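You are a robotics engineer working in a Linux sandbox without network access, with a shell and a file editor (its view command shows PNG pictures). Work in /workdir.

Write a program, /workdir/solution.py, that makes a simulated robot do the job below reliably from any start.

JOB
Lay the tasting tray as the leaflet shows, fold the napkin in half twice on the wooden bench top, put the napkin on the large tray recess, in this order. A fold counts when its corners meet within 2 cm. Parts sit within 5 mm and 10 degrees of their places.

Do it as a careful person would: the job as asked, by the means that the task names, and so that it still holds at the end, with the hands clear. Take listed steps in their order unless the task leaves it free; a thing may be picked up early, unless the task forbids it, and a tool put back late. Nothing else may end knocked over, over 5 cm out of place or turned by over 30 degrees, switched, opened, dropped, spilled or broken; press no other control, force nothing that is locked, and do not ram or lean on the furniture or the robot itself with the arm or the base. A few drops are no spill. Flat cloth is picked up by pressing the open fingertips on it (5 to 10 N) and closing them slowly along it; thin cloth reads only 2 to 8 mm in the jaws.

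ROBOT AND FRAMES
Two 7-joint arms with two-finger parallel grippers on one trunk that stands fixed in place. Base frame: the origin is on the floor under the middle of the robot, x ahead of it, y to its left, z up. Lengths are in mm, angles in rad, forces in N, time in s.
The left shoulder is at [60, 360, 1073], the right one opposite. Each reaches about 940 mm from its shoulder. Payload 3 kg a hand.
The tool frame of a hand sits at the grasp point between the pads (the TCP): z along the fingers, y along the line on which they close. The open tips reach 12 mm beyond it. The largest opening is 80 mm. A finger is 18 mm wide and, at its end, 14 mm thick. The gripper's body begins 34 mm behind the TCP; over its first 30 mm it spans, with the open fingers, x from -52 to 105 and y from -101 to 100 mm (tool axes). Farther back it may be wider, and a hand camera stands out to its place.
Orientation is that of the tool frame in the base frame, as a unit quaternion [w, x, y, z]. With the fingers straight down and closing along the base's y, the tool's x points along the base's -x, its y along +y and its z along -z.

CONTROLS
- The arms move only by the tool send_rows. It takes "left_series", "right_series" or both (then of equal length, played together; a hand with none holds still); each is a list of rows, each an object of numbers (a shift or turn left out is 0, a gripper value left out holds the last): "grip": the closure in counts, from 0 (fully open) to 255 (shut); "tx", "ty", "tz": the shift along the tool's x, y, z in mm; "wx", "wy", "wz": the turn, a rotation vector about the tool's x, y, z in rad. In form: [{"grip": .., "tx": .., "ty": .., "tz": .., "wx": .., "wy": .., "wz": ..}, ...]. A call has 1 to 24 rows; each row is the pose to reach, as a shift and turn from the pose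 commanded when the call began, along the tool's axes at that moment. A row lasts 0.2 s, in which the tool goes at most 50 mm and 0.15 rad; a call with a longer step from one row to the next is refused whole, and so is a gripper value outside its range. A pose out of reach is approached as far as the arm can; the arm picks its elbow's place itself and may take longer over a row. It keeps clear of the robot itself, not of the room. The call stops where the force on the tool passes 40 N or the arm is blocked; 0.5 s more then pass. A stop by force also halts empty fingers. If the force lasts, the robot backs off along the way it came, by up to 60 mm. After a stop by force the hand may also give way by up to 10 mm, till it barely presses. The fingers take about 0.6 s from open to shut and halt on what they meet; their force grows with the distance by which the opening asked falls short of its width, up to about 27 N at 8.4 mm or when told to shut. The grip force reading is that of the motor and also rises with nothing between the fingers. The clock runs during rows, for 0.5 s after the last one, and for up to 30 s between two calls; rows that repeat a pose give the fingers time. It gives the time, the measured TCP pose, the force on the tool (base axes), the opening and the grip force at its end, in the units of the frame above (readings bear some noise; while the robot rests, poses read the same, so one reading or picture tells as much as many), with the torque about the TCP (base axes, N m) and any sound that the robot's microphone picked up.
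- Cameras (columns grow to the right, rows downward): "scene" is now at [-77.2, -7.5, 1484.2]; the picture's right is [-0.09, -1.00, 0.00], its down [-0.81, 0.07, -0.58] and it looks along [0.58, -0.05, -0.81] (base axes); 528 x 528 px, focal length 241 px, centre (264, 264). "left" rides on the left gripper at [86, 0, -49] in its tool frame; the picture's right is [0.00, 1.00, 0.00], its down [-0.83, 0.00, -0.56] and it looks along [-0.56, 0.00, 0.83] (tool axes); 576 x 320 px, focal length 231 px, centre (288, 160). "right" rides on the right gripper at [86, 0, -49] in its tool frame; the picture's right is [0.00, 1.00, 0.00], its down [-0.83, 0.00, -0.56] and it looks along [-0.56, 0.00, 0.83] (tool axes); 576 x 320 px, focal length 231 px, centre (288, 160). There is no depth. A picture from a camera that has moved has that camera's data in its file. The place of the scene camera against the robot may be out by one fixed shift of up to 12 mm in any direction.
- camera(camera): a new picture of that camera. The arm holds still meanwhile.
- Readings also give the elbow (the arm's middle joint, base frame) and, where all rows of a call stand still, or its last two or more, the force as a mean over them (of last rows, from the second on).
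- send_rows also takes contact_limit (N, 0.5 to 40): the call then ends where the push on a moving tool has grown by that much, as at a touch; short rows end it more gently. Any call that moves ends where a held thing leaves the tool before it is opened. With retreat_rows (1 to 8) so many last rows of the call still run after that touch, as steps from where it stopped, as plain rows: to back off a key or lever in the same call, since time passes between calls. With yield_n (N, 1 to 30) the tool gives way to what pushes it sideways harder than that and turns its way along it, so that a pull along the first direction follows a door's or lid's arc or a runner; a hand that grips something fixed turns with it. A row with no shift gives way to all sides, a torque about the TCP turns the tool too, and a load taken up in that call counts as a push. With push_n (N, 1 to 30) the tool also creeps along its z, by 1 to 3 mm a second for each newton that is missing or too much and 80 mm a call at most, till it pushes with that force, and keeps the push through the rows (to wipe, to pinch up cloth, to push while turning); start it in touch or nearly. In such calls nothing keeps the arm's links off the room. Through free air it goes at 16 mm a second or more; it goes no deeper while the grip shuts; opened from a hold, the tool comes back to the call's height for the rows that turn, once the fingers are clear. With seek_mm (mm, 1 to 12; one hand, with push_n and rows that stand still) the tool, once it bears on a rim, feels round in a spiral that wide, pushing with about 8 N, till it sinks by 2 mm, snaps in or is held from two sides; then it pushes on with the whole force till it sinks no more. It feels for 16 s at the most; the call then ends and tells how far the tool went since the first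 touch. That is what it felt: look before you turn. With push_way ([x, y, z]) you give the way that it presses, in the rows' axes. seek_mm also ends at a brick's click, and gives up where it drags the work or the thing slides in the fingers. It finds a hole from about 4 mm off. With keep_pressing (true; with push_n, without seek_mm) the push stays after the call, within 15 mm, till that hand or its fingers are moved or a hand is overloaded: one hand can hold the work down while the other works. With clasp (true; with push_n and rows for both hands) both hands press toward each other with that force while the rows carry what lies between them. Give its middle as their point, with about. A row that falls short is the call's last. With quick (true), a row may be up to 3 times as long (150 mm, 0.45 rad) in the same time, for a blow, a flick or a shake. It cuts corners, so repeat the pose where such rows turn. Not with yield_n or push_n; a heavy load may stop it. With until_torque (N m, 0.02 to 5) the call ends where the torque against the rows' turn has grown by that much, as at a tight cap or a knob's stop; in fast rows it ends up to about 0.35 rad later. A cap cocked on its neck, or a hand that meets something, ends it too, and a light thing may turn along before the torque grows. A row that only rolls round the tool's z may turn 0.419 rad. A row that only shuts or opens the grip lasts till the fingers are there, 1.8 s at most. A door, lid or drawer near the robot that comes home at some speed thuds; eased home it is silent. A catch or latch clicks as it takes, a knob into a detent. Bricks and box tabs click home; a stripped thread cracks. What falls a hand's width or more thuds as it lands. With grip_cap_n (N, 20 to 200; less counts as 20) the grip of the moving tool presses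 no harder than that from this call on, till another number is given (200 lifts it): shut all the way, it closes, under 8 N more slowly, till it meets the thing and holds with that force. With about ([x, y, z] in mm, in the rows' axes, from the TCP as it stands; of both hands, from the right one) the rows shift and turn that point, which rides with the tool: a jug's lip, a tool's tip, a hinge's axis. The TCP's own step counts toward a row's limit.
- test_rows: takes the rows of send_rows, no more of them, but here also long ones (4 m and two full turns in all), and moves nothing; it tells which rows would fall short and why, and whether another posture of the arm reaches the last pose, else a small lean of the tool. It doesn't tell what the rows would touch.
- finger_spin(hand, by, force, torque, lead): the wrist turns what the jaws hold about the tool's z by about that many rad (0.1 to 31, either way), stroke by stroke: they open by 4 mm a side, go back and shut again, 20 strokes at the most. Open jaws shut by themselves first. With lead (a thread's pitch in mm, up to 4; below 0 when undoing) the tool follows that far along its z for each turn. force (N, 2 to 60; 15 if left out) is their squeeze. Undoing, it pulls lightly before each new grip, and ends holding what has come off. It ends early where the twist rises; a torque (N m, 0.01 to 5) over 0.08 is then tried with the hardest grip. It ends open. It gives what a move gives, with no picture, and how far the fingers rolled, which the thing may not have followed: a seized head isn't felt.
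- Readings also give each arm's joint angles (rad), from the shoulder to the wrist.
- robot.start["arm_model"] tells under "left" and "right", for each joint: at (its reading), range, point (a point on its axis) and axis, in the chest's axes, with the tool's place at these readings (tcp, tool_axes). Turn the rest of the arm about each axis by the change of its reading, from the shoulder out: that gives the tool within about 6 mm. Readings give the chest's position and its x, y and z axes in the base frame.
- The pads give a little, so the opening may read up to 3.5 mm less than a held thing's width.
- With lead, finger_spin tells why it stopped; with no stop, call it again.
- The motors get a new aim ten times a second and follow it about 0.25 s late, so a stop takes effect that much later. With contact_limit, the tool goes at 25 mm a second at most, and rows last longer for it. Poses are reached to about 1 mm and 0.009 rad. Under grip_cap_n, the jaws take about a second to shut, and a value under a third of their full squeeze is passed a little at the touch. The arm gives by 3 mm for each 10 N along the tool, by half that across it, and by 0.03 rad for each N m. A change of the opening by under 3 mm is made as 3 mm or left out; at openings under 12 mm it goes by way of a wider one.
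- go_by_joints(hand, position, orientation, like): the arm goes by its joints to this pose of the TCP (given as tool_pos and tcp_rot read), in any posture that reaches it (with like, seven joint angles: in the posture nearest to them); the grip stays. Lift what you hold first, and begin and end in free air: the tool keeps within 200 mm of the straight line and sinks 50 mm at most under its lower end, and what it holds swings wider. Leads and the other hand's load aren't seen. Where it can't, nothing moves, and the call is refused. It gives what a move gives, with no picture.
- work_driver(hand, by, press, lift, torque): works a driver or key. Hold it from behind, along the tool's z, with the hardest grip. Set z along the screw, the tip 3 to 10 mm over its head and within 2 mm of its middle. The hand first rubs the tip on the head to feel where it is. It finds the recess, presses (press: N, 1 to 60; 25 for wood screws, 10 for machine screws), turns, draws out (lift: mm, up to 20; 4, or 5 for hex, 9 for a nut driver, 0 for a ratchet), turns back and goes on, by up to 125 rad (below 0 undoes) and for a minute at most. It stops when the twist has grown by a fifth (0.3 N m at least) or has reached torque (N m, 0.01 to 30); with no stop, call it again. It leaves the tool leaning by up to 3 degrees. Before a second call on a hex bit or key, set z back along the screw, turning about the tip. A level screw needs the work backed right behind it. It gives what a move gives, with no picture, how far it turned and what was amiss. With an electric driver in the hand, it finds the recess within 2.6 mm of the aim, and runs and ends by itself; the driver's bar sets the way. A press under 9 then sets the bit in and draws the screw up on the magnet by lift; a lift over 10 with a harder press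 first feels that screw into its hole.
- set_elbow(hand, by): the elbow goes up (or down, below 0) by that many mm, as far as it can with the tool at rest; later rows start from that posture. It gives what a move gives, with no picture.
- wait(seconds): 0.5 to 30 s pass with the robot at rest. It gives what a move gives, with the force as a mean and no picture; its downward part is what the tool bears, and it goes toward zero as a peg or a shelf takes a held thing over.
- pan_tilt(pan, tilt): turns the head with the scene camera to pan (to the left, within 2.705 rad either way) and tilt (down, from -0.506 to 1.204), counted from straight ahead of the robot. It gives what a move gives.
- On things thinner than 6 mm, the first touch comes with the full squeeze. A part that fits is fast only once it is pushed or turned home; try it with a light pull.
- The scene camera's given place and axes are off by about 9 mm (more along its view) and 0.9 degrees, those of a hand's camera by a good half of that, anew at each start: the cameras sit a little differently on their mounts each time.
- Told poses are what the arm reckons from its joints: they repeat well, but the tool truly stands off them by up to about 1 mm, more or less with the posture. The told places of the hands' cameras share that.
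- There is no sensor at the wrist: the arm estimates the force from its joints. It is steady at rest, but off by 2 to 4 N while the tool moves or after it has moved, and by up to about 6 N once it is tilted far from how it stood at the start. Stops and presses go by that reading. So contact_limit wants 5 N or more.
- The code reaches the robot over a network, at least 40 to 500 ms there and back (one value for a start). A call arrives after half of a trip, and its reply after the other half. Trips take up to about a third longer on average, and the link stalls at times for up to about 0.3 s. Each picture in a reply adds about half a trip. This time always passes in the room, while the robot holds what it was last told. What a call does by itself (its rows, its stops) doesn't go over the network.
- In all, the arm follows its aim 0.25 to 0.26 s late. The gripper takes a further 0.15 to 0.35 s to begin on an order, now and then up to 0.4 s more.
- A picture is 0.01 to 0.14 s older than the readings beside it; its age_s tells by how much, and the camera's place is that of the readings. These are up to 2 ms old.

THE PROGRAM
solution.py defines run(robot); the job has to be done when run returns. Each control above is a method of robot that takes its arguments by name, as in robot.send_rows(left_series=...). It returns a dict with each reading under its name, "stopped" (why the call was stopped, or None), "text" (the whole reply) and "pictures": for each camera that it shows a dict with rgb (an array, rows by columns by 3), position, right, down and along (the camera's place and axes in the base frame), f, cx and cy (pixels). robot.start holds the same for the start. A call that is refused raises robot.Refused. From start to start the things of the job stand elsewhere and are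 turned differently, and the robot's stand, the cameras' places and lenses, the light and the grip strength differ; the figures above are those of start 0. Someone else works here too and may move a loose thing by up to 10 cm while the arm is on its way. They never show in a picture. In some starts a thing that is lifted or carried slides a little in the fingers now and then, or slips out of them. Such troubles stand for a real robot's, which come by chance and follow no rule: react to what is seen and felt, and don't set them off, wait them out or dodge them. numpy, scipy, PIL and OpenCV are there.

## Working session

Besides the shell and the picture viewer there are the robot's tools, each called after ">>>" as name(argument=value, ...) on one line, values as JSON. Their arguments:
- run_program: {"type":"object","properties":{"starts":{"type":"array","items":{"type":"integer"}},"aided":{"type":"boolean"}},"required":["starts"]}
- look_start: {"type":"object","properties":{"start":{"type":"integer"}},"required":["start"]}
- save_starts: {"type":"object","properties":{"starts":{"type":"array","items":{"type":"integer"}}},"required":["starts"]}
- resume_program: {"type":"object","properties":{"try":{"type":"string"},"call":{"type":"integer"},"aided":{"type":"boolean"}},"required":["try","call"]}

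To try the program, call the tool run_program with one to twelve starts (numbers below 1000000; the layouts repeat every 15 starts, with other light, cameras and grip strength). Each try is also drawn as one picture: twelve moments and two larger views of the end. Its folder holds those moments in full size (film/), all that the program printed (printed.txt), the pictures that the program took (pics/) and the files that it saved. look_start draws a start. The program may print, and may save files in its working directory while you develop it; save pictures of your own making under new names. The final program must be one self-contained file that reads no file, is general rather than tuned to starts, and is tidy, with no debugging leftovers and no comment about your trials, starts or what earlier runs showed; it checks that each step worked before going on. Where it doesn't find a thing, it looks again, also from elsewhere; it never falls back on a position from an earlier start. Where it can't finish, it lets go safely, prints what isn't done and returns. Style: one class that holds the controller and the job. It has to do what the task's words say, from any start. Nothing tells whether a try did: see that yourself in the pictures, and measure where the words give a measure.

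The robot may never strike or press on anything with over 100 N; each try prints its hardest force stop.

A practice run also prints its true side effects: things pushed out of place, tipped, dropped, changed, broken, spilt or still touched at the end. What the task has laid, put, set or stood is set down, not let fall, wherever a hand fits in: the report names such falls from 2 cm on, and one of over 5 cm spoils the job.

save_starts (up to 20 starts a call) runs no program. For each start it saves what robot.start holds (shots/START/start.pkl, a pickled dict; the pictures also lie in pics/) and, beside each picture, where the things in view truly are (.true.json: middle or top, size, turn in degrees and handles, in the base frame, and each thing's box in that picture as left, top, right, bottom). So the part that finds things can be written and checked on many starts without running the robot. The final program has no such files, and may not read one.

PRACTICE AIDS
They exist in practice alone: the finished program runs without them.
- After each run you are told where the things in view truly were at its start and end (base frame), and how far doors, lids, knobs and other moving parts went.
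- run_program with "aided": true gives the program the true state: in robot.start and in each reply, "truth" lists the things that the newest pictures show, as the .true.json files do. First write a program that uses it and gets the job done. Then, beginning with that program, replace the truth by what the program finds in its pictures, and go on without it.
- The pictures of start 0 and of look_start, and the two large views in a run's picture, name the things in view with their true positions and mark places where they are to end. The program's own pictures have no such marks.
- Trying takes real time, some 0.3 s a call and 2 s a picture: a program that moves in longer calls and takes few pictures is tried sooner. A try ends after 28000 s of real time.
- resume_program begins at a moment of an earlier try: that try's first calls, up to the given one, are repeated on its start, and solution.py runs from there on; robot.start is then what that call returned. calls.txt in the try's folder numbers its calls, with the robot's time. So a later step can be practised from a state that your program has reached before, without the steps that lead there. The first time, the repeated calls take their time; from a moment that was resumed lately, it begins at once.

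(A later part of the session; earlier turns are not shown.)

```bash
cd /workdir/dev; cat p0_head.py p1_motion.py
```

```text
"""Lays the tasting tray, spreads and folds the napkin, and puts it in the large recess.

Lengths are in mm and angles in degrees, in the robot's base frame unless said otherwise.
"""
import itertools
from types import SimpleNamespace as Record

import cv2
import numpy as np
from scipy import ndimage
from scipy.optimize import least_squares
from scipy.spatial import cKDTree
from scipy.spatial.transform import Rotation


class TastingJob:
    """The controller of both arms, what the cameras find, and the steps of the job."""

    class Trouble(Exception):
        """A step did not go as planned."""

    HANDS = ("left", "right")
    UP = np.array([0.0, 0.0, 1.0])
    CAMERA_IN_TOOL = np.array([86.0, 0.0, -49.0])
    TIP = 12.0
    EASY_POSTURE = np.array([0.0, 0.2, 0.0, 1.9, 0.0, 1.1, 0.0])

    def __init__(self, robot):
        self.robot = robot
        self.state = robot.start
        self.model = robot.start["arm_model"]
        self.mount = {hand: np.zeros(6) for hand in self.HANDS}
        self.wood = {}
        self.tray = None
        self.loose = {}
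        self.laid = {}

    # ------------------------------------------------------------------ geometry

    @staticmethod
    def turn(axis, degrees):
        """The rotation matrix about an axis, given as a letter or a vector."""
        axis = np.eye(3)["xyz".index(axis)] if isinstance(axis, str) else np.asarray(axis, float)
        return cv2.Rodrigues(axis / np.linalg.norm(axis) * np.radians(degrees))[0]

    @classmethod
    def facing(cls, yaw=0.0, pitch=0.0, roll=0.0):
        """A tool orientation. At zero the fingers point down and the camera is on the robot's side;
        pitch swings the fingers away from the camera, roll swings them along the closing line."""
        return cls.turn("z", yaw) @ cls.turn("y", -pitch) @ cls.turn("x", roll) @ np.diag([-1.0, 1.0, -1.0])

    @staticmethod
    def unit(vector):
        vector = np.asarray(vector, float)
        return vector / np.maximum(np.linalg.norm(vector, axis=-1, keepdims=True), 1e-9)

    @staticmethod
    def wrap(degrees, period=360.0):
        return (degrees + period / 2) % period - period / 2

    @staticmethod
    def heading(vector):
        return float(np.degrees(np.arctan2(vector[1], vector[0])))

    # ------------------------------------------------------------------ kinematics

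    def forward(self, hand, angles):
        """The tool's pose at these joint angles, and a point and the axis of each joint."""
        arm = self.model[hand]
        rot, shift = np.eye(3), np.array(self.state["chest position"], float)
        points, axes = np.zeros((7, 3)), np.zeros((7, 3))
        for i in range(7):
            point, axis = np.array(arm["point"][i]), np.array(arm["axis"][i])
            points[i], axes[i] = rot @ point + shift, rot @ axis
            rot = rot @ cv2.Rodrigues(axis * (angles[i] - arm["at"][i]))[0]
            shift = points[i] - rot @ point
        return rot @ np.array(arm["tcp"]) + shift, rot @ np.array(arm["tool_axes"]).T, points, axes

    def posture(self, hand, place, rot, seed=None):
        """Joint angles with the elbow up that reach a pose well inside the limits, or None."""
        low, high = np.array(self.model[hand]["range"]).T + np.array([[0.1], [-0.1]])
        low[3] = 0.62
        if seed is None:
            starts = [np.r_[self.EASY_POSTURE[:6], wrist] for wrist in np.linspace(low[6], high[6], 7)[1::2]]
            starts.sort(key=lambda q: -np.trace(self.forward(hand, q)[1].T @ rot))
        else:
            starts = [np.array(seed, float)]
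        pull = np.array([0.0, 0.0, 1.0, 0.0, 0.5, 0.0, 0.0])
        for angles in starts[:2]:
            for step in range(60):
                here, frame, points, axes = self.forward(hand, angles)
                error = np.r_[(place - here) / 300, cv2.Rodrigues(rot @ frame.T)[0].ravel()]
                if step > 12 and np.linalg.norm(error) < 0.002:
                    return angles
                jacobian = np.r_[np.cross(axes, here - points).T / 300, axes.T]
                stuck = ((angles <= low) | (angles >= high)) & ((jacobian.T @ error > 0) == (angles >= high))
                jacobian[:, stuck] = 0
                inverse = jacobian.T @ np.linalg.inv(jacobian @ jacobian.T + 0.002 * np.eye(6))
                change = inverse @ error
                if step < 12:
                    change -= 0.3 * (np.eye(7) - inverse @ jacobian) @ (pull * angles)
                angles = np.clip(angles + change * min(1.0, 0.5 / (np.abs(change).max() + 1e-9)), low, high)
        return None

    # ------------------------------------------------------------------ moving

    def pose(self, hand):
        w, x, y, z = self.state[hand + "_tcp_rot"]
        return np.array(self.state[hand + "_tool_pos"], float), Rotation.from_quat([x, y, z, w]).as_matrix()

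    def gap(self, hand):
        return float(self.state[hand + "_finger_gap"])

    def joints(self, hand):
        return np.array(self.state[hand + "_joint angles"], float)

    def call(self, control, **arguments):
        """Runs a control, keeps its readings and tells whether it ran to its end."""
        self.state = getattr(self.robot, control)(**arguments)
        return not self.state["stopped"]

    @staticmethod
    def counts(gap):
        return float(np.clip(255 * (1 - gap / 80), 0, 255))

    def follow(self, paths, step=38.0, swing=0.12, **options):
        """Takes one or both hands through lists of poses, in step with each other, and tells whether they
        got to the end. A pose is (place, orientation) or (place, orientation, finger gap)."""
        trail = {hand: [] for hand in paths}
        last = {hand: self.pose(hand) for hand in paths}
        for poses in zip(*paths.values()):
            legs = {hand: (np.asarray(pose[0], float) - last[hand][0],
                           Rotation.from_matrix(last[hand][1].T @ pose[1]).as_rotvec())
                    for hand, pose in zip(paths, poses)}
            count = 1 + int(max(max(np.linalg.norm(d) / step, np.linalg.norm(w) / swing) for d, w in legs.values()))
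            for hand, pose in zip(paths, poses):
                (place, rot), (shift, spin) = last[hand], legs[hand]
                trail[hand] += [(place + shift * t, rot @ cv2.Rodrigues(spin * t)[0], *pose[2:])
                                for t in np.arange(1, count + 1) / count]
                last[hand] = (np.asarray(pose[0], float), pose[1])
        total = len(next(iter(trail.values())))
        for batch in np.array_split(np.arange(total), -(-total // 22)):
            series = {}
            for hand in paths:
                place, rot = self.pose(hand)
                rows = []
                for index in batch:
                    there, frame, *gap = trail[hand][index]
                    values = np.r_[rot.T @ (there - place), Rotation.from_matrix(rot.T @ frame).as_rotvec()]
                    rows.append(dict(zip(("tx", "ty", "tz", "wx", "wy", "wz"), values.tolist())))
                    if gap:
                        rows[-1]["grip"] = self.counts(gap[0])
                series[hand + "_series"] = rows
            if not self.call("send_rows", **series, **options):
                return False
            for hand in paths:
                (place, rot), (there, frame, *_) = self.pose(hand), trail[hand][batch[-1]]
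                if np.linalg.norm(there - place) > 10 or Rotation.from_matrix(rot.T @ frame).magnitude() > 0.1:
                    return False
        return True

    def line(self, hand, place, rot=None, **options):
        """A straight move; tells whether it ran to its end."""
        return self.follow({hand: [(place, self.pose(hand)[1] if rot is None else rot)]}, **options)

    def settle(self, hand, place, rot, within=0.5):
        """Takes out what is left of the error after a move."""
        for _ in range(3):
            here, frame = self.pose(hand)
            if np.linalg.norm(place - here) < within and Rotation.from_matrix(frame.T @ rot).magnitude() < 0.007:
                return
            self.line(hand, place, rot, step=10)

    def set_gap(self, hand, gap, rows=1, **options):
        gaps = np.linspace(self.gap(hand), gap, rows + 1)[1:]
        return self.call("send_rows", **{hand + "_series": [{"grip": self.counts(g)} for g in gaps]}, **options)

    def jump(self, hand, place, rot):
        """A move by the joints through free air, into the posture with the elbow up."""
        place = np.asarray(place, float)
        angles = self.posture(hand, place, rot)
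        if angles is None:
            return False
        x, y, z, w = Rotation.from_matrix(rot).as_quat().tolist()
        try:
            return self.call("go_by_joints", hand=hand, position=place.tolist(), orientation=[w, x, y, z],
                             like=angles.tolist())
        except self.robot.Refused:
            return False

    def hand_boxes(self, gap):
        """The fingers, body and camera as boxes (low corner, high corner) in the tool's frame."""
        boxes = [((-52, -101, -140), (45, 101, -34)), ((0, -32, -140), (106, 32, -34))]
        for top, end, thick in ((-6, self.TIP, 14), (-12, -6, 18), (-18, -12, 22), (-34, -18, 30)):
            boxes += [((-10, gap / 2, top), (10, gap / 2 + thick, end)), ((-10, -gap / 2 - thick, top), (10, -gap / 2, end))]
        return np.array(boxes, float)

    def hand_depth(self, rot, gap=80.0, boxes=slice(None)):
        """How far the lowest point of the hand lies below the TCP."""
        low, high = np.moveaxis(self.hand_boxes(gap)[boxes], 1, 0)
        return float(np.maximum(-low * rot[2], -high * rot[2]).sum(1).max())

    def clearance(self, place, rot, gap, points):
        """The least distance from the hand to any of the points; below zero where one is inside it."""
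        if len(points) == 0:
            return np.inf
        low, high = np.moveaxis(self.hand_boxes(gap), 1, 0)
        local = ((points - place) @ rot)[:, None]
        outside = np.maximum(low - local, local - high)
        return float((np.linalg.norm(np.maximum(outside, 0), axis=-1) + np.minimum(outside.max(-1), 0)).min())

    def travel(self, hand, place, rot):
        """Takes an empty hand to a pose, passing above all that stands on the bench."""
        place = np.asarray(place, float)
        if self.posture(hand, place, rot) is None:
            return False
        here, frame = self.pose(hand)
        ceiling = (self.bench if self.tray is not None else place[2] - 300) + 85
        floor = ceiling + max(self.hand_depth(rot), self.hand_depth(frame))
        spin = self.posture(hand, place, rot, self.joints(hand))
        near = (spin is not None and np.linalg.norm(place - here) < 250 and abs(self.joints(hand)[2]) < 0.7
                and np.abs(spin - self.joints(hand)).max() < 1.2)
        floor += 0 if near else 35
        above = [np.r_[point[:2], max(point[2], floor)] for point in (here, place)]
        if near:
            return self.follow({hand: [(above[0], frame), (above[1], rot), (place, rot)]})
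        if here[2] < floor - 1:
            self.line(hand, above[0], frame)
        if not self.jump(hand, above[1], rot):
            return False
        return above[1][2] < place[2] + 1 or self.line(hand, place, rot)

    def park(self, hand):
        """Takes a hand out of the other one's way."""
        home = np.array([430.0, 450.0 if hand == "left" else -450.0, 1030.0])
        if np.linalg.norm(self.pose(hand)[0] - home) > 20 and not self.travel(hand, home, self.facing()):
            self.follow({hand: [(np.r_[self.pose(hand)[0][:2], home[2]], self.pose(hand)[1]), (home, self.facing())]})

    def take_turn(self, hand):
        self.park("right" if hand == "left" else "left")
```

```bash
cd /workdir/dev; cat p2_vision.py p3_tray.py
```

```text
    # ------------------------------------------------------------------ pictures

    def as_view(self, hand, picture, tool, gap):
        """A hand camera's picture with all that is needed to measure in it."""
        rgb = np.asarray(picture["rgb"], np.float32)[..., :3]
        view = Record(hand=hand, rgb=rgb, smooth=cv2.GaussianBlur(rgb, (0, 0), 0.7), tool=tool, gap=gap,
                      place=np.array(picture["position"], float), f=float(picture["f"]),
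                      axes=Rotation.from_matrix(np.array([picture[k] for k in ("right", "down", "along")]).T).as_matrix(),
                      centre=np.array([picture["cx"], picture["cy"]], float) - 0.5)
        view.clear = self.clear_of_fingers(view)
        return view

    def shoot(self, hand):
        picture = self.robot.camera(camera=hand)["pictures"][hand]
        return self.as_view(hand, picture, self.pose(hand), self.gap(hand))

    def camera_pose(self, view, mount=None):
        """Where the camera truly is: its told pose corrected by the measured error of its mount."""
        mount = self.mount[view.hand] if mount is None else mount
        return view.place + view.axes @ mount[:3], view.axes @ cv2.Rodrigues(np.radians(mount[3:]))[0]

    def project(self, view, points, mount=None):
        place, axes = self.camera_pose(view, mount)
        local = (np.asarray(points, float) - place) @ axes
        return view.centre + view.f * local[..., :2] / np.maximum(local[..., 2:], 1.0)

    def rays(self, view, pixels):
        place, axes = self.camera_pose(view)
        flat = (np.asarray(pixels, float) - view.centre) / view.f
        return place, self.unit(np.concatenate([flat, np.ones_like(flat[..., :1])], -1) @ axes.T)

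    def on_level(self, view, pixels, height):
        """The points at this height that the pixels show."""
        place, ways = self.rays(view, pixels)
        return place + ways * (height - place[2]) / np.minimum(ways[..., 2:], -1e-3)

    @staticmethod
    def sample(image, pixels):
        """The image's values at fractional pixels; zero outside it."""
        flat = np.asarray(pixels, np.float32).reshape(-1, 2)
        width = 1024
        padded = np.zeros((-(-len(flat) // width) * width, 2), np.float32)
        padded[:len(flat)] = np.clip(flat, -1e4, 1e4)
        values = cv2.remap(image.astype(np.float32, copy=False), padded.reshape(-1, width, 2), None, cv2.INTER_LINEAR)
        return values.reshape(len(padded), -1)[:len(flat)].reshape(np.shape(pixels)[:-1] + image.shape[2:])

    def clear_of_fingers(self, view):
        """A mask of the pixels that the hand's own fingers do not cover."""
        mask = np.ones(view.rgb.shape[:2], np.uint8)
        place, rot = view.tool
        slack = 1.5 if self.mount[view.hand].any() else 9.0
        for side in (-1, 1):
            corners = [(x * (half + slack), side * (view.gap / 2 + y), z)
                       for z, half, inner, outer in ((self.TIP + slack, 9, 0, 14), (-10, 9, 0, 17), (-34, 11, 0, 28))
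                       for x in (-1, 1) for y in (inner - slack, outer + slack)]
            pixels = self.project(view, place + np.array(corners) @ rot.T)
            cv2.fillConvexPoly(mask, cv2.convexHull(np.round(pixels).astype(np.int32)), 0)
        mask[:2], mask[-2:], mask[:, :2], mask[:, -2:] = 0, 0, 0, 0
        return mask.astype(np.float32)

    def look_at(self, hand, target, distance, yaw=0.0, pitch=0.0, nearby=(0,)):
        """A picture of a point from a distance, from the first of the nearby pitches within reach, or None."""
        for extra in nearby:
            rot = self.facing(yaw, pitch + extra)
            place = np.asarray(target, float) - rot @ (self.CAMERA_IN_TOOL + distance * np.array([-0.56, 0.0, 0.83]))
            if self.travel(hand, place, rot):
                return self.shoot(hand)
        return None

    @staticmethod
    def grid(low, high, cell, height):
        """Level points in rows along x and columns along y."""
        xs, ys = np.arange(low[0], high[0], cell), np.arange(low[1], high[1], cell)
        return np.stack(np.broadcast_arrays(xs[:, None], ys[None, :], height), -1).astype(float)

    def edge_offsets(self, view, pixels, normals, reach, image, sign):
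        """How far along each normal the image has its steepest step, and how steep that is.
        sign 1 wants it brighter along the normal, -1 darker and 0 takes any change of colour."""
        steps = np.arange(-reach - 1, reach + 1.25, 0.5)
        along = np.array([-1.0, 0.0, 1.0])[:, None, None, None] * normals[:, None, ::-1] * [1, -1]
        line = pixels[:, None] + steps[:, None] * normals[:, None]
        profile = self.sample(image, line + along).mean(0)
        slope = profile[:, 2:] - profile[:, :-2]
        slope = sign * slope if sign else np.linalg.norm(slope, axis=-1)
        best = np.argmax(slope * (1 - 0.3 * (steps[1:-1] / (reach + 1)) ** 2), 1)
        inner = np.clip(best, 1, slope.shape[1] - 2)
        before, peak, after = (slope[np.arange(len(best)), inner + k] for k in (-1, 0, 1))
        shift = np.clip(0.5 * (before - after) / np.minimum(before - 2 * peak + after, -1e-6), -1, 1)
        seen = (self.sample(view.clear, line).min(1) > 0.99) & (best == inner)
        return steps[1:-1][inner] + 0.5 * shift, np.where(seen, peak, 0.0)

    def image_normals(self, view, points, tangents, outward):
        """The pixels of points on edges, and the edges' normals in the picture, on the outward side."""
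        pixels = self.project(view, points)
        normals = self.unit(self.project(view, points + tangents) - pixels)[:, ::-1] * [1, -1]
        side = np.sum(normals * (self.project(view, points + outward) - pixels), 1)
        return pixels, normals * np.where(side < 0, -1, 1)[:, None]

    # ------------------------------------------------------------------ the tray

    # In the tray's frame, x runs to its back, y to its left, and z is zero on the floor of the hollows.
    TRAY_HALF = np.array([110.0, 212.5])
    TRAY_BASE = 8.7
    TRAY_DEPTH = 3.6
    # Each hollow's middle and half sizes, named by what the leaflet puts there.
    HOLLOWS = {"napkin": (0.0, 102.3, 102.0, 102.0),
               "lemon": (12.0, -43.0, 23.0, 23.0), "raspberry": (12.0, -109.1, 23.0, 23.0),
               "pistachio": (-58.1, -43.0, 23.0, 23.0), "chocolate": (-58.1, -109.1, 23.0, 23.0),
               "card": (78.2, -100.1, 5.3, 45.9),
               "inner fork": (-22.0, -159.2, 66.9, 7.8), "outer fork": (-22.0, -193.3, 66.9, 7.8)}

    def from_tray(self, points, tray=None):
        tray = self.tray if tray is None else tray
        return np.asarray(points, float) @ self.turn("z", tray[3]).T + tray[:3]

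    def to_tray(self, points):
        return (np.asarray(points, float) - self.tray[:3]) @ self.turn("z", self.tray[3])

    @property
    def bench(self):
        return self.tray[2] - self.TRAY_BASE

    def search_tray(self, view, height):
        """The tray's rough pose (x, y, z, yaw) in a picture, and how well it matches."""
        cell = 3.0
        middle = self.on_level(view, view.centre, height)
        points = self.grid(middle[:2] - [350, 520], middle[:2] + [400, 520], cell, height)
        pixels = self.project(view, points)
        seen = self.sample(view.clear, pixels) > 0.99
        level = np.log(self.sample(view.smooth[..., 1], pixels) + 10)
        level = np.where(seen, level - np.median(level[seen]), 0).astype(np.float32)
        patch = self.grid((-105, -210), (106, 211), cell, 0.0)
        best = (-1.0, None)
        for yaw in range(-24, 25, 3):
            local = patch @ self.turn("z", yaw)
            pattern = -(np.abs(local[..., :2]) < self.TRAY_HALF).all(-1).astype(np.float32)
            for x, y, half_x, half_y in self.HOLLOWS.values():
                pattern[(np.abs(local[..., 0] - x) < half_x) & (np.abs(local[..., 1] - y) < half_y)] = 0.3
            scores = cv2.matchTemplate(level, cv2.GaussianBlur(pattern, (0, 0), 0.8), cv2.TM_CCOEFF_NORMED)
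            row, column = np.unravel_index(np.argmax(scores), scores.shape)
            if scores[row, column] > best[0]:
                best = (float(scores[row, column]), np.r_[points[row, column] - patch[0, 0], yaw])
        return best[1], best[0]

    def tray_edges(self, view, tray, reach, hollows):
        """Points on the hollows' edges (tray frame), where the picture shows them, and their normals."""
        points, outward = [], []
        for name in hollows:
            x, y, half_x, half_y = self.HOLLOWS[name]
            for axis, sign in itertools.product((0, 1), (-1, 1)):
                half = (half_x, half_y)
                span = half[1 - axis] - 5
                for offset in np.linspace(-span, span, int(span / (3 + span / 30)) + 1):
                    point = np.array([x, y, 0.0])
                    point[axis] += sign * half[axis]
                    point[1 - axis] += offset
                    points.append(point)
                    outward.append(sign * np.eye(3)[axis])
        points, outward = np.array(points), np.array(outward)
        ways = outward @ self.turn("z", tray[3]).T
        wall_seen = np.sum((self.camera_pose(view)[0] - self.from_tray(points, tray)) * ways, 1) < 0
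        points[~wall_seen, 2] = self.TRAY_DEPTH
        pixels, normals = self.image_normals(view, self.from_tray(points, tray), np.cross(ways, self.UP), ways)
        green = view.smooth[..., 1]
        offsets, slopes = self.edge_offsets(view, pixels, normals, reach, green, -1)
        good = slopes > 0.12 * self.sample(green, pixels + offsets[:, None] * normals) + 2
        return points[good], (pixels + offsets[:, None] * normals)[good], normals[good]

    def pad_edges(self, view, reach):
        """Points on the backs and ends of the dark finger pads, where the picture shows them, and their normals."""
        place, rot = view.tool
        marks = [((9, side * (view.gap / 2 + 9.3), z), (0, side, 0)) for side in (-1, 1) for z in (-1, 2, 5)]
        marks += [((9, side * (view.gap / 2 + y), 9.9), (0, 0, 1)) for side in (-1, 1) for y in (3.5, 5, 6.5)]
        points, outward = (np.array(part, float) @ rot.T for part in zip(*marks))
        pixels, normals = self.image_normals(view, place + points, np.cross(outward, rot[:, 0]), outward)
        whole = Record(clear=np.ones_like(view.clear))
        offsets, slopes = self.edge_offsets(whole, pixels, normals, reach, view.smooth[..., 1], 1)
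        good = slopes > 6
        return (place + points)[good], (pixels + offsets[:, None] * normals)[good], normals[good]

    def fit_tray(self, views, tray, hollows, calibrate=None, reaches=(6, 3, 2), pads=False):
        """Fits the tray's pose to the pictures and, for the hand named by calibrate, its camera's mount.
        Returns the pose and the share of the edge points found that agree with it."""
        tray, share = np.array(tray, float), 0.0
        level = tray[2]
        firmness = 0.05 if self.tray is None else 5.0
        for reach in reaches:
            edges = [self.tray_edges(view, tray, reach, hollows) for view in views]
            if sum(len(points) for points, _, _ in edges) < 40:
                return tray, 0.0
            fingers = [(view, *self.pad_edges(view, 2 * reach)) for view in views if pads and view.hand == calibrate]

            def misses(values):
                mount = values[4:] if calibrate else None
                return np.concatenate([
                    np.sum((self.project(view, self.from_tray(points, values[:4]),
                                         mount if view.hand == calibrate else None) - found) * normals, 1)
                    for view, (points, found, normals) in zip(views, edges)])

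            def residuals(values):
                pad_misses = [2 * np.sum((self.project(view, points, values[4:]) - found) * normals, 1)
                              for view, points, found, normals in fingers]
                return np.concatenate([misses(values), *pad_misses, [(values[2] - level) * firmness],
                                       values[4:] / [8, 8, 8, 1, 1, 1] if calibrate else []])

            values = least_squares(residuals, np.r_[tray, self.mount[calibrate] if calibrate else []],
                                   loss="soft_l1", f_scale=reach / 8).x
            tray, share = values[:4], float(np.mean(np.abs(misses(values)) < 0.8))
            if calibrate:
                self.mount[calibrate] = values[4:]
        return tray, share
```

```bash
cd /workdir/dev; cat p4_parts.py
```

```text
    # ------------------------------------------------------------------ colours

    @staticmethod
    def chroma(rgb):
        logs = np.log(rgb + 4.0)
        return np.stack([logs[..., 0] - logs[..., 1], logs[..., 2] - logs[..., 1]], -1)

    def bench_samples(self, view):
        """Colours of the bench around the tray, most of which are bare wood."""
        points = self.grid((-230, -220), (170, 580), 6, -self.TRAY_BASE).reshape(-1, 3)
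        pixels = self.project(view, self.from_tray(points[(np.abs(points[:, :2]) > self.TRAY_HALF + 8).any(1)]))
        return self.sample(view.smooth, pixels)[self.sample(view.clear, pixels) > 0.99]

    def learn_wood(self, view):
        """Takes the bench's wood as the reference that cancels this camera's colour cast."""
        tints = self.chroma(self.bench_samples(view))
        tints = tints[tints[:, 0] - tints[:, 1] > 0.25]
        tint = np.median(tints, 0)
        for _ in range(5):
            tint = tints[np.linalg.norm(tints - tint, axis=1) < 0.08].mean(0)
        self.wood[view.hand] = tint

    def tones(self, view):
        """Three images that are zero on lit wood: rosy (against green), cool (against warm) and light."""
        if not hasattr(view, "tones"):
            tint = self.chroma(view.smooth) - self.wood[view.hand]
            rosy, cool = tint @ [0.85, 0.5], tint @ [-0.5, 0.85]
            light = np.log(view.smooth[..., 1] + 4.0)
            woody = (np.abs(rosy) < 0.035) & (np.abs(cool) < 0.08)
            light -= np.percentile(light[woody] if woody.sum() > 2000 else light, 60)
            view.tones = np.stack([rosy, cool, light], -1).astype(np.float32)
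        return view.tones

    def likeness(self, view, name):
        """An image that is one where the colour is that of the named thing, and zero where it is not."""
        rosy, cool, light = np.moveaxis(self.tones(view), -1, 0)

        def ramp(values, none, full):
            return np.clip((values - none) / (full - none), 0, 1)

        if name in ("lemon", "pistachio"):
            yellow = np.maximum(ramp(rosy - 0.3 * cool, -0.27, -0.21), ramp(view.smooth[..., 0], 245, 252))
            return ramp(rosy, -0.07, -0.16) * ramp(cool, 0.24, 0.14) * (yellow if name == "lemon" else 1 - yellow)
        if name == "raspberry":
            return ramp(rosy, 0.1, 0.21) * ramp(cool, 0.45, 0.35) * ramp(cool - 0.15 * light, -0.02, 0.08)
        if name == "chocolate":
            return ramp(light, -0.05, -0.4) * ramp(rosy, 0.01, 0.05) * ramp(rosy, 0.22, 0.17) * ramp(cool, 0.36, 0.28)
        if name == "card":
            return ramp(cool, 0.02, 0.16) * ramp(cool, 0.4, 0.3) * ramp(np.abs(rosy), 0.12, 0.07)
        if name == "napkin":
            return (ramp(cool, 0.18, 0.3) * ramp(rosy, -0.04, -0.08) * ramp(rosy + 0.1 * cool, -0.3, -0.22)
                    * ramp(view.smooth[..., 0], 235, 215))
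        return ramp(cool, 0.12, 0.38) * ramp(light, -0.05, -0.45) * ramp(rosy, -0.1, -0.06)

    # ------------------------------------------------------------------ finding the parts

    # Half sizes and edge radius of what is fitted: a whole cake, a fork's handle, the card's paper.
    SHAPES = {"cake": ((21.0, 21.0, 17.0), 4.0), "fork": ((38.0, 5.8, 6.0), 2.0), "card": ((0.6, 44.0, 29.3), 0.3)}
    # The height of that shape's middle above what the part stands on.
    STANCE = {"cake": 17.0, "fork": 6.0, "card": 37.7}
    CAKES = ("lemon", "raspberry", "pistachio", "chocolate")

    def new_part(self, name, place, yaw):
        kind = "cake" if name in self.CAKES else name
        return Record(name=name, kind=kind, place=np.array(place, float), rot=self.turn("z", yaw), support=0.0)

    def hull_points(self, kind):
        half, radius = self.SHAPES[kind]
        ways = self.unit([w for w in itertools.product((0, 1), repeat=3) if any(w)])
        return np.concatenate([(np.array(half) - radius + radius * ways) * signs
                               for signs in itertools.product((-1, 1), repeat=3)])

    def outline(self, view, part):
        """Points along a part's outline in the picture (part frame), their pixels and outward normals."""
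        corners = self.hull_points(part.kind)
        pixels = self.project(view, part.place + corners @ part.rot.T)
        order = cv2.convexHull(pixels.astype(np.float32), returnPoints=False).ravel()
        points, normals = [], []
        for a, b in zip(order, np.roll(order, -1)):
            count = min(int(np.linalg.norm(pixels[b] - pixels[a]) / 3), 14)
            normal = self.unit(pixels[b] - pixels[a])[::-1] * [1, -1]
            for t in (np.arange(count) + 0.5) / max(count, 1):
                points.append(corners[a] + t * (corners[b] - corners[a]))
                normals.append(normal * np.sign(normal @ (pixels[a] - pixels.mean(0))))
        points = np.array(points).reshape(-1, 3)
        return points, self.project(view, part.place + points @ part.rot.T), np.array(normals).reshape(-1, 2)

    def pearls(self, view, part):
        """The pixel of the ring of sugar pearls on a cake's top, or None."""
        patch = self.grid((-15, -15), (15.1, 15.1), 0.75, self.SHAPES["cake"][0][2] + 0.8)
        inside = np.linalg.norm(patch[..., :2], axis=-1) < 15
        pixels = self.project(view, part.place + patch[inside] @ part.rot.T)
        white = np.log(self.sample(view.smooth[..., 2], pixels) + 10)
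        white -= np.median(white)
        peak = np.percentile(white, 97)
        if peak < 0.07 or self.sample(view.clear, pixels).mean() < 0.8:
            return None
        weights = np.clip(white / peak - 0.3, 0, 0.4)
        middle = weights @ patch[inside] / weights.sum()
        spread = np.sqrt(weights @ np.sum((patch[inside] - middle) ** 2, 1) / weights.sum())
        return self.project(view, part.place + part.rot @ middle) if 4 < spread < 8 else None

    def fit_part(self, part, views, slack, reaches=(5, 3, 2), frame=None):
        """A part with its pose fitted to its outline in the pictures. slack gives how far it may well be
        shifted along, and turned about, the axes of frame. Its support is the share of the outline seen."""
        frame = np.eye(3) if frame is None else frame
        fitted = Record(**vars(part))
        values = np.zeros(6)
        top = np.array([0, 0, self.SHAPES["cake"][0][2] + 0.8])

        def posed(values):
            return part.place + frame @ values[:3], cv2.Rodrigues(frame @ np.radians(values[3:]))[0] @ part.rot

        for index, reach in enumerate(reaches):
            edges, marks, total = [], [], 0
            for view in views:
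                points, pixels, normals = self.outline(view, fitted)
                if len(points) == 0:
                    continue
                scale = max(1.0, view.f / np.linalg.norm(fitted.place - view.place) / 1.3)
                span = np.ceil(reach * scale) if index < len(reaches) - 1 else reach
                likeness = self.likeness(view, part.name)
                offsets, slopes = self.edge_offsets(view, pixels, normals, span, likeness, -1)
                good = slopes > 0.08
                if part.name == "chocolate":
                    good &= ~self.shows_tray_wood(view, pixels + 3 * normals)
                if index == len(reaches) - 1:
                    offsets, slopes = self.edge_offsets(view, pixels, normals, span, np.sqrt(view.smooth), 0)
                    good = (slopes > 0.25) & (self.sample(likeness, pixels - 3.5 * normals) > 0.25)
                total += np.sum(self.sample(view.clear, pixels + (span + 1) * normals) > 0.99)
                edges.append((view, points[good], (pixels + offsets[:, None] * normals)[good], normals[good]))
                ring = self.pearls(view, fitted) if part.kind == "cake" else None
                if ring is not None:
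                    marks.append((view, ring))

            def misses(values):
                place, rot = posed(values)
                return np.concatenate([np.zeros(0)] + [
                    np.sum((self.project(view, place + points @ rot.T) - found) * normals, 1)
                    for view, points, found, normals in edges])

            def residuals(values):
                place, rot = posed(values)
                rings = [np.tile(self.project(view, place + rot @ top) - ring, 20 if part.name == "chocolate" else 6)
                         for view, ring in marks]
                return np.concatenate([misses(values), *rings, np.tile(0.7 * values / slack, 4)])

            values = least_squares(residuals, values, loss="cauchy", f_scale=reach / 2.5, max_nfev=25).x
            fitted.place, fitted.rot = posed(values)
            fitted.support = float(np.sum(np.abs(misses(values)) < 1.3) / max(total, 15))
            fitted.pearls = len(marks)
        return fitted

    def onto_tray(self, view, place):
        """A place reckoned for a part on the bench, put right along the line of sight if it is on the tray."""
        raised = self.on_level(view, self.project(view, place), place[2] + self.TRAY_BASE)
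        return raised if (np.abs(self.to_tray(raised)[:2]) < self.TRAY_HALF).all() else place

    def bench_window(self, cell, height, near=None, reach=150):
        """Level points over the part of the bench where things may be, or around a point."""
        low, high = self.tray[:2] + [-320, -330], self.tray[:2] + [130, 640]
        if near is not None:
            low, high = np.maximum(low, near[:2] - reach), np.minimum(high, near[:2] + reach)
        return self.grid(low, high, cell, height)

    @staticmethod
    def ring_mean(image, inner, outer):
        offsets = np.arange(-int(outer), int(outer) + 1)
        distance = np.hypot(offsets[:, None], offsets[None, :])
        kernel = ((distance >= inner) & (distance <= outer)).astype(np.float32)
        return cv2.filter2D(image, -1, kernel / kernel.sum(), borderType=cv2.BORDER_CONSTANT)

    def shows_tray_wood(self, view, pixels):
        """Whether the pixels look onto the tray's dark wood, which is as brown as the chocolate cake."""
        local = self.to_tray(self.on_level(view, pixels, self.tray[2]))[..., :2]
        recess = np.array(self.HOLLOWS["napkin"])
        return (np.abs(local) < self.TRAY_HALF + 7).all(-1) & ~(np.abs(local - recess[:2]) < recess[2:] - 7).all(-1)

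    def find_cake(self, view, name, near=None):
        """The named cake in a picture, or None."""
        cell, half = 1.5, self.STANCE["cake"]
        points = self.bench_window(cell, self.bench + 2 * half + 4, near)
        pixels = self.project(view, points)
        seen = self.sample(view.clear, pixels)
        like = self.sample(self.likeness(view, name), pixels) * seen
        guesses = []
        if name == "chocolate":
            white = np.log(self.sample(view.smooth[..., 2], pixels) + 10)
            rim = self.ring_mean(white, 10.5 / cell, 16.5 / cell)
            rough = np.sqrt(np.abs(self.ring_mean(white ** 2, 10.5 / cell, 16.5 / cell) - rim ** 2))
            dots = (self.ring_mean(white, 0, 8 / cell) - rim - 2 * rough) * self.ring_mean(like, 10.5 / cell, 16 / cell)
            peak = np.unravel_index(np.argmax(dots), dots.shape)
            if dots[peak] > 0.1:
                guesses += [(points[peak], yaw) for yaw in (0, 30, 60)]
            seen = seen * ~self.shows_tray_wood(view, pixels)
        body = self.ring_mean(like * seen, 0, 19 / cell) - self.ring_mean(like * seen, 48 / cell, 54 / cell)
        peak = np.unravel_index(np.argmax(body), body.shape)
        if body[peak] > 0.35:
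            window = tuple(slice(max(k - 55, 0), k + 56) for k in peak)
            evidence = ((like - 0.4) * seen)[window].astype(np.float32)
            best = (-np.inf,)
            for yaw in range(0, 90, 10):
                corners = points[peak] - half * self.UP + self.hull_points("cake") @ self.turn("z", yaw).T
                shadow = (self.on_level(view, self.project(view, corners), points[peak][2]) - points[peak]) / cell
                kernel = np.zeros((81, 81), np.float32)
                cv2.fillConvexPoly(kernel, cv2.convexHull(np.round(shadow[:, 1::-1] + 40).astype(np.int32)), 1.0)
                scores = cv2.filter2D(evidence, -1, kernel, borderType=cv2.BORDER_CONSTANT)
                spot = np.unravel_index(np.argmax(scores), scores.shape)
                best = max(best, (scores[spot], points[window][spot], yaw), key=lambda entry: entry[0])
            guesses.append(best[1:])
        fits = [self.fit_part(self.new_part(name, top - half * self.UP, yaw), [view], np.array([8, 8, 4, 5, 5, 20]))
                for top, yaw in guesses]
        fits = [fit for fit in fits if fit.support > 0.55 or (fit.pearls and fit.support > 0.15)]
        return max(fits, key=lambda fit: fit.support + 0.3 * fit.pearls, default=None)

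    def find_forks(self, view):
        """All forks in a picture; a fork's x runs toward its tines."""
        points = self.bench_window(1.0, self.bench + 9)
        like = self.sample(self.likeness(view, "fork") * view.clear, self.project(view, points))
        blobs = cv2.morphologyEx((like > 0.45).astype(np.uint8), cv2.MORPH_OPEN, np.ones((6, 6), np.uint8))
        labels, count = ndimage.label(blobs)
        forks = []
        for label in range(1, count + 1):
            cells = points[labels == label]
            if not 450 < len(cells) < 2000:
                continue
            middle = cells.mean(0)
            way = np.linalg.svd(cells - middle, full_matrices=False)[2][0]
            reach = (cells - middle) @ way
            if not 62 < np.ptp(reach) < 98:
                continue
            fork = self.new_part("fork", self.onto_tray(view, np.r_[middle[:2], self.bench + 6]), self.heading(way))
            fork = self.fit_part(fork, [view], np.array([10, 10, 2, 0.5, 0.5, 15]))

            def metal(sign):
                neck = np.array([(sign * x, y, -2) for y in (0, -11, 11) for x in range(42, 68, 2)], float)
                cool = self.sample(self.tones(view)[..., 1], self.project(view, fork.place + neck @ fork.rot.T))
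                light = self.sample(self.tones(view)[..., 2], self.project(view, fork.place + neck @ fork.rot.T))
                both = np.stack([cool, 0.4 * light], -1).reshape(3, -1, 2)
                return np.linalg.norm(both[0] - both[1:], axis=-1).min(0).mean()

            ahead, behind = metal(1), metal(-1)
            if behind > ahead:
                fork.rot = fork.rot @ self.turn("z", 180)
            fork.sure = max(ahead, behind) > 1.6 * min(ahead, behind) + 0.02
            if fork.support > 0.5:
                forks.append(fork)
        return forks

    def find_card(self, view, near, reach=110):
        """The standing card in a picture taken from in front of it, or None; its x runs away from the reader."""
        cell = 2.0
        across, up = np.meshgrid(np.arange(-52, 52.1, cell), np.arange(-36, 36.1, cell))
        pattern = np.zeros(across.shape + (3,), np.float32)
        pattern[(np.abs(across) < 44) & (np.abs(up) < 29.3)] = (-0.01, 0.17, 0.15)
        pattern[(np.abs(across) < 44) & (up <= -29.3)] = (0.0, -0.08, -0.3)
        for y, z, tone in ((37, 3, (-0.15, -0.1, 0.05)), (-5, 3, (0.24, 0.14, -0.25)),
                           (37, -12, (-0.2, 0.06, -0.05)), (-5, -12, (0.08, -0.02, -0.9))):
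            pattern[(np.abs(across - y) < 4.1) & (np.abs(up - z) < 4.1)] = tone
        pattern = cv2.GaussianBlur(pattern, (0, 0), 0.7)
        tones = self.tones(view) * view.clear[..., None]
        window = self.bench_window(4.0, self.bench + self.STANCE["card"], near, reach)
        middle, (deep, wide) = window.mean((0, 1)), np.ptp(window[..., :2], axis=(0, 1)) / 2
        strip = np.stack(np.broadcast_arrays(0.0, np.arange(-wide - 52, wide + 52, cell)[None, :], up[:, :1]), -1)
        best = (0.0, None, None)
        for yaw in range(-48, 49, 12):
            rot = self.turn("z", yaw)
            extent = abs(deep * rot[0, 0]) + abs(wide * rot[1, 0])
            for depth in np.arange(-extent, extent, 5.0):
                points = middle + (strip + [depth, 0, 0]) @ rot.T
                if (points[0, 0] - view.place) @ rot[:, 0] < 40:
                    continue
                seen = self.sample(tones, self.project(view, points))
                scores = sum(weight * cv2.matchTemplate(np.ascontiguousarray(seen[..., k]),
                                                        np.ascontiguousarray(pattern[..., k]), cv2.TM_CCOEFF_NORMED)[0]
                             for k, weight in enumerate((0.45, 0.3, 0.25)))
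                column = int(np.argmax(scores))
                if scores[column] > best[0]:
                    best = (scores[column], points[len(up) // 2, column + across.shape[1] // 2], yaw)
        if best[0] < 0.4:
            return None
        card = self.new_part("card", self.onto_tray(view, best[1]), best[2])
        card = self.fit_part(card, [view], np.array([8, 8, 0.5, 0.3, 0.3, 15]))
        card.match = float(best[0])
        return card if card.support > 0.35 else None
```

```bash
cd /workdir/dev; sed -n 1,260p p5_lay.py
```

```text
    # ------------------------------------------------------------------ looking round

    def calibrate(self):
        """Finds the tray and measures on it how the two hand cameras sit on their mounts."""
        self.take_turn("right")
        hollows = list(self.HOLLOWS)
        found = []
        for camera in ((630, -220, 1070), (600, -60, 1070), (640, -400, 1070), (560, -220, 1120)):
            rot = self.facing(0, -15)
            if self.travel("right", np.array(camera) - rot @ self.CAMERA_IN_TOOL, rot):
                view = self.shoot("right")
                found += [(*self.search_tray(view, height), view) for height in (720, 750, 780)]
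                if max(match for _, match, _ in found) > 0.62:
                    break
        tray, match, view = max(found, key=lambda entry: entry[1], default=(None, 0, None))
        if match < 0.45:
            raise self.Trouble("the tray is not in sight")
        views = [view]
        tray, _ = self.fit_tray(views, tray, hollows, "right", (8, 4))
        for spot, distance, yaw, pitch in (((-50, -90), 210, 0, -15), ((-20, -90), 200, 80, 0),
                                           ((-20, -90), 190, 0, 5), ((-20, -90), 200, -80, 0)):
            view = self.look_at("right", self.from_tray((*spot, 0), tray), distance, yaw, pitch, (0, 10, 20))
            if view is not None:
                views.append(view)
                tray, _ = self.fit_tray(views, tray, hollows, "right", (10, 5, 3))
        tray, share = self.fit_tray(views, tray, hollows, "right", (4, 2), pads=True)
        if share < 0.7:
            raise self.Trouble("the tray could not be measured")
        self.tray = tray
        self.learn_wood(views[0])
        self.take_turn("left")
        others = []
        for spot, distance, yaw, pitch in (((-60, 330), 340, 0, -15), ((-30, 150), 290, -30, 12),
                                           ((-40, 170), 230, -70, 10)):
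            view = self.look_at("left", self.from_tray((*spot, 0)), distance, yaw, pitch, (0, 8, 16, 24))
            if view is not None:
                others.append(view)
                self.fit_tray(views + others, tray, hollows, "left", (10, 6, 3))
        if not others:
            raise self.Trouble("the left hand cannot look at the tray")
        self.fit_tray(views + others, tray, hollows, "left", (4, 2), pads=True)
        self.learn_wood(others[0])
        for view in views + others:
            view.clear = self.clear_of_fingers(view)
        return [views[0], others[0]]

    def free_hollows(self):
        return [name for name in self.HOLLOWS if name not in self.laid]

    def move_tray(self, tray):
        """Enters a new place of the tray, which takes along what has been laid on it."""
        tray = np.r_[tray[:2], self.tray[2], tray[3]]
        for part in self.laid.values():
            part.place = self.from_tray(self.to_tray(part.place), tray)
            part.rot = self.turn("z", tray[3] - self.tray[3]) @ part.rot
        self.tray = tray

    def track_tray(self, view):
        """Updates the tray's pose from a picture; tells whether the tray is about where it was."""
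        tray, share = self.fit_tray([view], self.tray, self.free_hollows(), reaches=(7, 3, 2))
        if share > 0.6 and np.linalg.norm(tray[:2] - self.tray[:2]) < 12 and abs(tray[3] - self.tray[3]) < 3:
            self.move_tray(tray)
            return True
        return False

    def refind_tray(self):
        """Looks for the tray afresh, in case it has been moved."""
        for distance, pitch in ((330, -12), (300, 0)):
            view = self.look_at("right", self.from_tray((-40, -20, 0)), distance, 0, pitch, (0, 10, 20))
            if view is None:
                continue
            if self.track_tray(view):
                return
            tray, match = self.search_tray(view, self.tray[2])
            tray, share = self.fit_tray([view], tray, self.free_hollows(), reaches=(8, 4, 2))
            if match > 0.4 and share > 0.6:
                self.move_tray(tray)
                return
        raise self.Trouble("the tray is not in sight")

    def nearer_hand(self, point):
        return "left" if point[1] > 20 else "right"

    def note_parts(self, view):
        """Enters the loose cakes and forks that a picture shows."""
        for name in self.CAKES:
            cake = None if name in self.laid else self.find_cake(view, name)
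            if cake is not None and (name not in self.loose or cake.support > self.loose[name].support
                                     or np.linalg.norm(cake.place - self.loose[name].place) > 20):
                self.loose[name] = cake
        slots = [slot for slot in ("inner fork", "outer fork") if slot not in self.laid]
        forks = [fork for fork in self.find_forks(view) if not self.is_laid(fork)]
        known = [self.loose[slot] for slot in slots if slot in self.loose]
        forks += [old for old in known if all(np.linalg.norm(old.place - new.place) > 15 for new in forks)]
        self.loose.update(zip(slots, forks))

    def is_laid(self, part):
        return any(np.linalg.norm(part.place - other.place) < 12 for other in self.laid.values())

    def search_for(self, slot):
        """Looks over the bench, from one place after another, until the part for this slot is found."""
        last = self.loose.pop(slot, None)
        spots = [self.from_tray((x, y, 0)) for x, y in ((-150, 380), (-150, 150), (-150, -120), (-20, 380),
                                                        (-20, -60), (-150, 520), (-220, 250), (-220, -120))]
        if last is not None:
            spots = [last.place] + sorted(spots, key=lambda spot: np.linalg.norm(spot - last.place))
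        elif slot != "card":
            spots.sort(key=lambda spot: abs(spot[1] - self.tray[1] + (100 if "fork" in slot else -150)))
        for spot in spots:
            hand = self.nearer_hand(spot)
            self.take_turn(hand)
            spot = np.r_[spot[:2], self.bench + 20]
            view = self.look_at(hand, spot, 270, 0, 10 if slot == "card" else -12, (0, 10, 20))
            if view is None:
                continue
            if slot == "card":
                card = self.find_card(view, spot, 190)
                self.loose.update({slot: card} if card is not None else {})
            else:
                self.note_parts(view)
            if slot in self.loose:
                return
        raise self.Trouble(f"the {slot} is not in sight")

    def spot_part(self, view, part):
        """The same part in a new picture, wherever near its last place it now is, or None."""
        if part.kind == "cake":
            return self.find_cake(view, part.name, part.place)
        if part.kind == "card":
            return self.find_card(view, part.place)
        forks = [fork for fork in self.find_forks(view) if not self.is_laid(fork)]
        fork = min(forks, key=lambda fork: np.linalg.norm(fork.place - part.place), default=None)
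        if fork is not None and not fork.sure and fork.rot[:, 0] @ part.rot[:, 0] < -0.8:
            fork.rot = fork.rot @ self.turn("z", 180)
        return fork

    LYING_SLACK = {"cake": np.array([8, 8, 5, 7, 7, 20.0]), "fork": np.array([8, 8, 3, 2, 2, 20.0]),
                   "card": np.array([8, 8, 3, 0.5, 0.5, 20.0])}

    def inspect(self, slot):
        """Measures a loose part from close by, from two sides."""
        for _ in range(3):
            if slot not in self.loose:
                self.search_for(slot)
            part = self.loose[slot]
            hand = self.nearer_hand(part.place)
            self.take_turn(hand)
            if part.kind == "card":
                angles = [(self.heading(part.rot[:, 0]) + yaw, 5) for yaw in (-25, 25, 0)]
            else:
                angles = ((-45, -8), (45, -8), (-100, -5), (100, -5), (0, -25))
            sightings = []
            for count, (yaw, pitch) in enumerate(angles):
                view = self.look_at(hand, part.place, 182, yaw, pitch, (0, 12, 24))
                seen = None if view is None else self.spot_part(view, part)
                if seen is not None:
                    sightings = (sightings if np.linalg.norm(seen.place - part.place) < 12 else []) + [(seen, view)]
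                    part = self.loose[slot] = max(sightings, key=lambda sighting: sighting[0].support)[0]
                if sum(seen.support > 0.65 for seen, _ in sightings) >= 2 or (count >= 2 and not sightings):
                    break
            views = [view for _, view in sorted(sightings, key=lambda sighting: -sighting[0].support)]
            if len(views) >= 2:
                self.loose[slot] = self.fit_part(part, views[:2], self.LYING_SLACK[part.kind])
                return self.loose[slot]
            if not views:
                self.search_for(slot)
        if slot in self.loose and views:
            return self.loose[slot]
        raise self.Trouble(f"the {slot} could not be measured")

    # ------------------------------------------------------------------ planning a grasp

    def surface_points(self, part):
        half = np.array(self.SHAPES[part.kind][0]) - (0.7 if part.kind == "cake" else 0)
        axes = [np.linspace(-h, h, 2 + int(h / 2.5)) for h in half]
        return part.place + np.array(list(itertools.product(*axes))) @ part.rot.T

    def obstacles(self, without=None, rim=True):
        """Points on all that a hand must keep clear of: the other parts, the leaflet and the tray's rim."""
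        parts = [part for slot, part in {**self.loose, **self.laid}.items() if slot != without]
        fixed = [(135 + 0.55 * z, y, z) for z in range(0, 260, 20) for y in range(-150, 451, 20)]
        if rim:
            fixed += [(x, y, 5.0) for x in (-106, 106) for y in range(-210, 211, 6)]
            fixed += [(x, y, 5.0) for y in (-209, 209) for x in range(-108, 109, 6)]
        return np.concatenate([self.from_tray(fixed)] + [self.surface_points(part) for part in parts])

    def holds(self, part):
        """The ways to hold a part, as (cost, TCP in the part's frame, tool orientation in the part's frame)."""
        if part.kind == "cake":
            options = [(0.25 * z, (0, 0, 6 + z), yaw, pitch) for z in (0, 4, 8, 12) for yaw in (0, 90, 180, 270)
                       for pitch in (0, 8, 16, 24, -8, -16, -24)]
        elif part.kind == "fork":
            options = [(0.05 * abs(x - 26) + yaw / 90, (x, 0, 9.5), yaw, pitch) for x in (29, 27.5, 26, 24.5, 23, 12)
                       for yaw in (0, 180) for pitch in (0, 8, -8)]
        else:
            options = [(0.2 * z, (0, 0, 10 + z), yaw, pitch) for z in (0, 6, 12) for yaw in (90, -90)
                       for pitch in (0, 8, 16, 24, -8, -16, -24)]
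        return [(cost + abs(pitch) / 8, np.array(spot, float), self.facing(yaw, pitch)) for cost, spot, yaw, pitch in options]

    @staticmethod
    def tool_for(place, rot, hold):
        """The tool's pose when a part that is held so has this pose."""
        return place + rot @ hold[0], rot @ hold[1]

    WIDTH = {"cake": 41.5, "fork": 11.5, "card": 1.2}
    RELEASE_GAP = {"cake": 48.0, "fork": 16.0, "card": 14.0}

    def seat(self, slot):
        """The pose of a part that sits in its hollow."""
        kind = "cake" if slot in self.CAKES else slot.split()[-1]
        x, y = self.HOLLOWS[slot][:2]
        part = self.new_part("fork" if kind == "fork" else slot,
                             self.from_tray((x - (27 if kind == "fork" else 0), y, self.STANCE[kind])), self.tray[3])
        return part

    def leaning_card(self, lean, shift):
        """The card's pose when it leans toward the robot on the near edge of its foot, at the slot's near wall."""
        x, y, half, _ = self.HOLLOWS["card"]
        pivot = (x - half + 0.4 + self.TRAY_DEPTH * np.tan(np.radians(lean)) + shift, y, 0.0)
        rot = self.turn("z", self.tray[3]) @ self.turn("y", -lean)
        return self.from_tray(pivot) + rot @ np.array([4.3, 0, self.STANCE["card"]]), rot

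    def goals(self, slot, relay):
        """Where a part may be put down, as (cost, place, orientation, lean): its seat, or else
        a spot in the large recess that both hands reach."""
        seat = self.seat(slot)
        if relay:
            spots = ((0, 102),) if seat.kind == "fork" else ((-70, 60), (-70, 100), (-70, 140))
            return [(abs(yaw) / 60 + y / 15, self.from_tray((x, y, self.STANCE[seat.kind])), self.turn("z", yaw), 0)
                    for x, y in spots for yaw in (range(-180, 180, 30) if seat.kind != "card" else (0, 25, -25))]
        if seat.kind == "card":
            return [((lean - 17) / 4, seat.place, seat.rot, lean) for lean in (17, 21, 25)]
        return [(0.0, seat.place, seat.rot @ self.turn("z", yaw), 0)
                for yaw in ((0, 90, 180, 270) if seat.kind == "cake" else (0,))]

    def reaches(self, hand, place, rot, lift):
        """The joint angles at a pose, if the hand can also rise from there; else None."""
        angles = self.posture(hand, place, rot)
        if angles is None or self.posture(hand, place + lift * self.UP, rot, angles) is None:
            return None
        return angles

    def plan_move(self, slot, hand, relay):
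        """The best way for a hand to pick a part up and put it down, or None."""
        part = self.loose[slot]
        tilted = part.kind == "cake" and part.rot[2, 2] < np.cos(np.radians(4.5))
        rot = part.rot if tilted else self.turn("z", self.heading(part.rot[:, 0]))
        others, beside_goal = self.obstacles(slot), self.obstacles(slot, rim=False)
        width = self.WIDTH[part.kind]
        options = []
        for cost, *hold in self.holds(part):
            place, frame = self.tool_for(part.place, rot, hold)
            if place[2] - self.hand_depth(frame, boxes=slice(0, 2)) < self.bench + 12:
                continue
            room, gap = max((min(self.clearance(place, frame, width + extra, others), 6) + extra / 6, width + extra)
                            for extra in (8, 14, 22))
            room -= (gap - width) / 6
            cost += 0.5 * (6 - room) + (10 if room < 0 else 0)
            for extra, there, turned, lean in self.goals(slot, relay):
                end, end_frame = self.tool_for(there, turned, hold)
```

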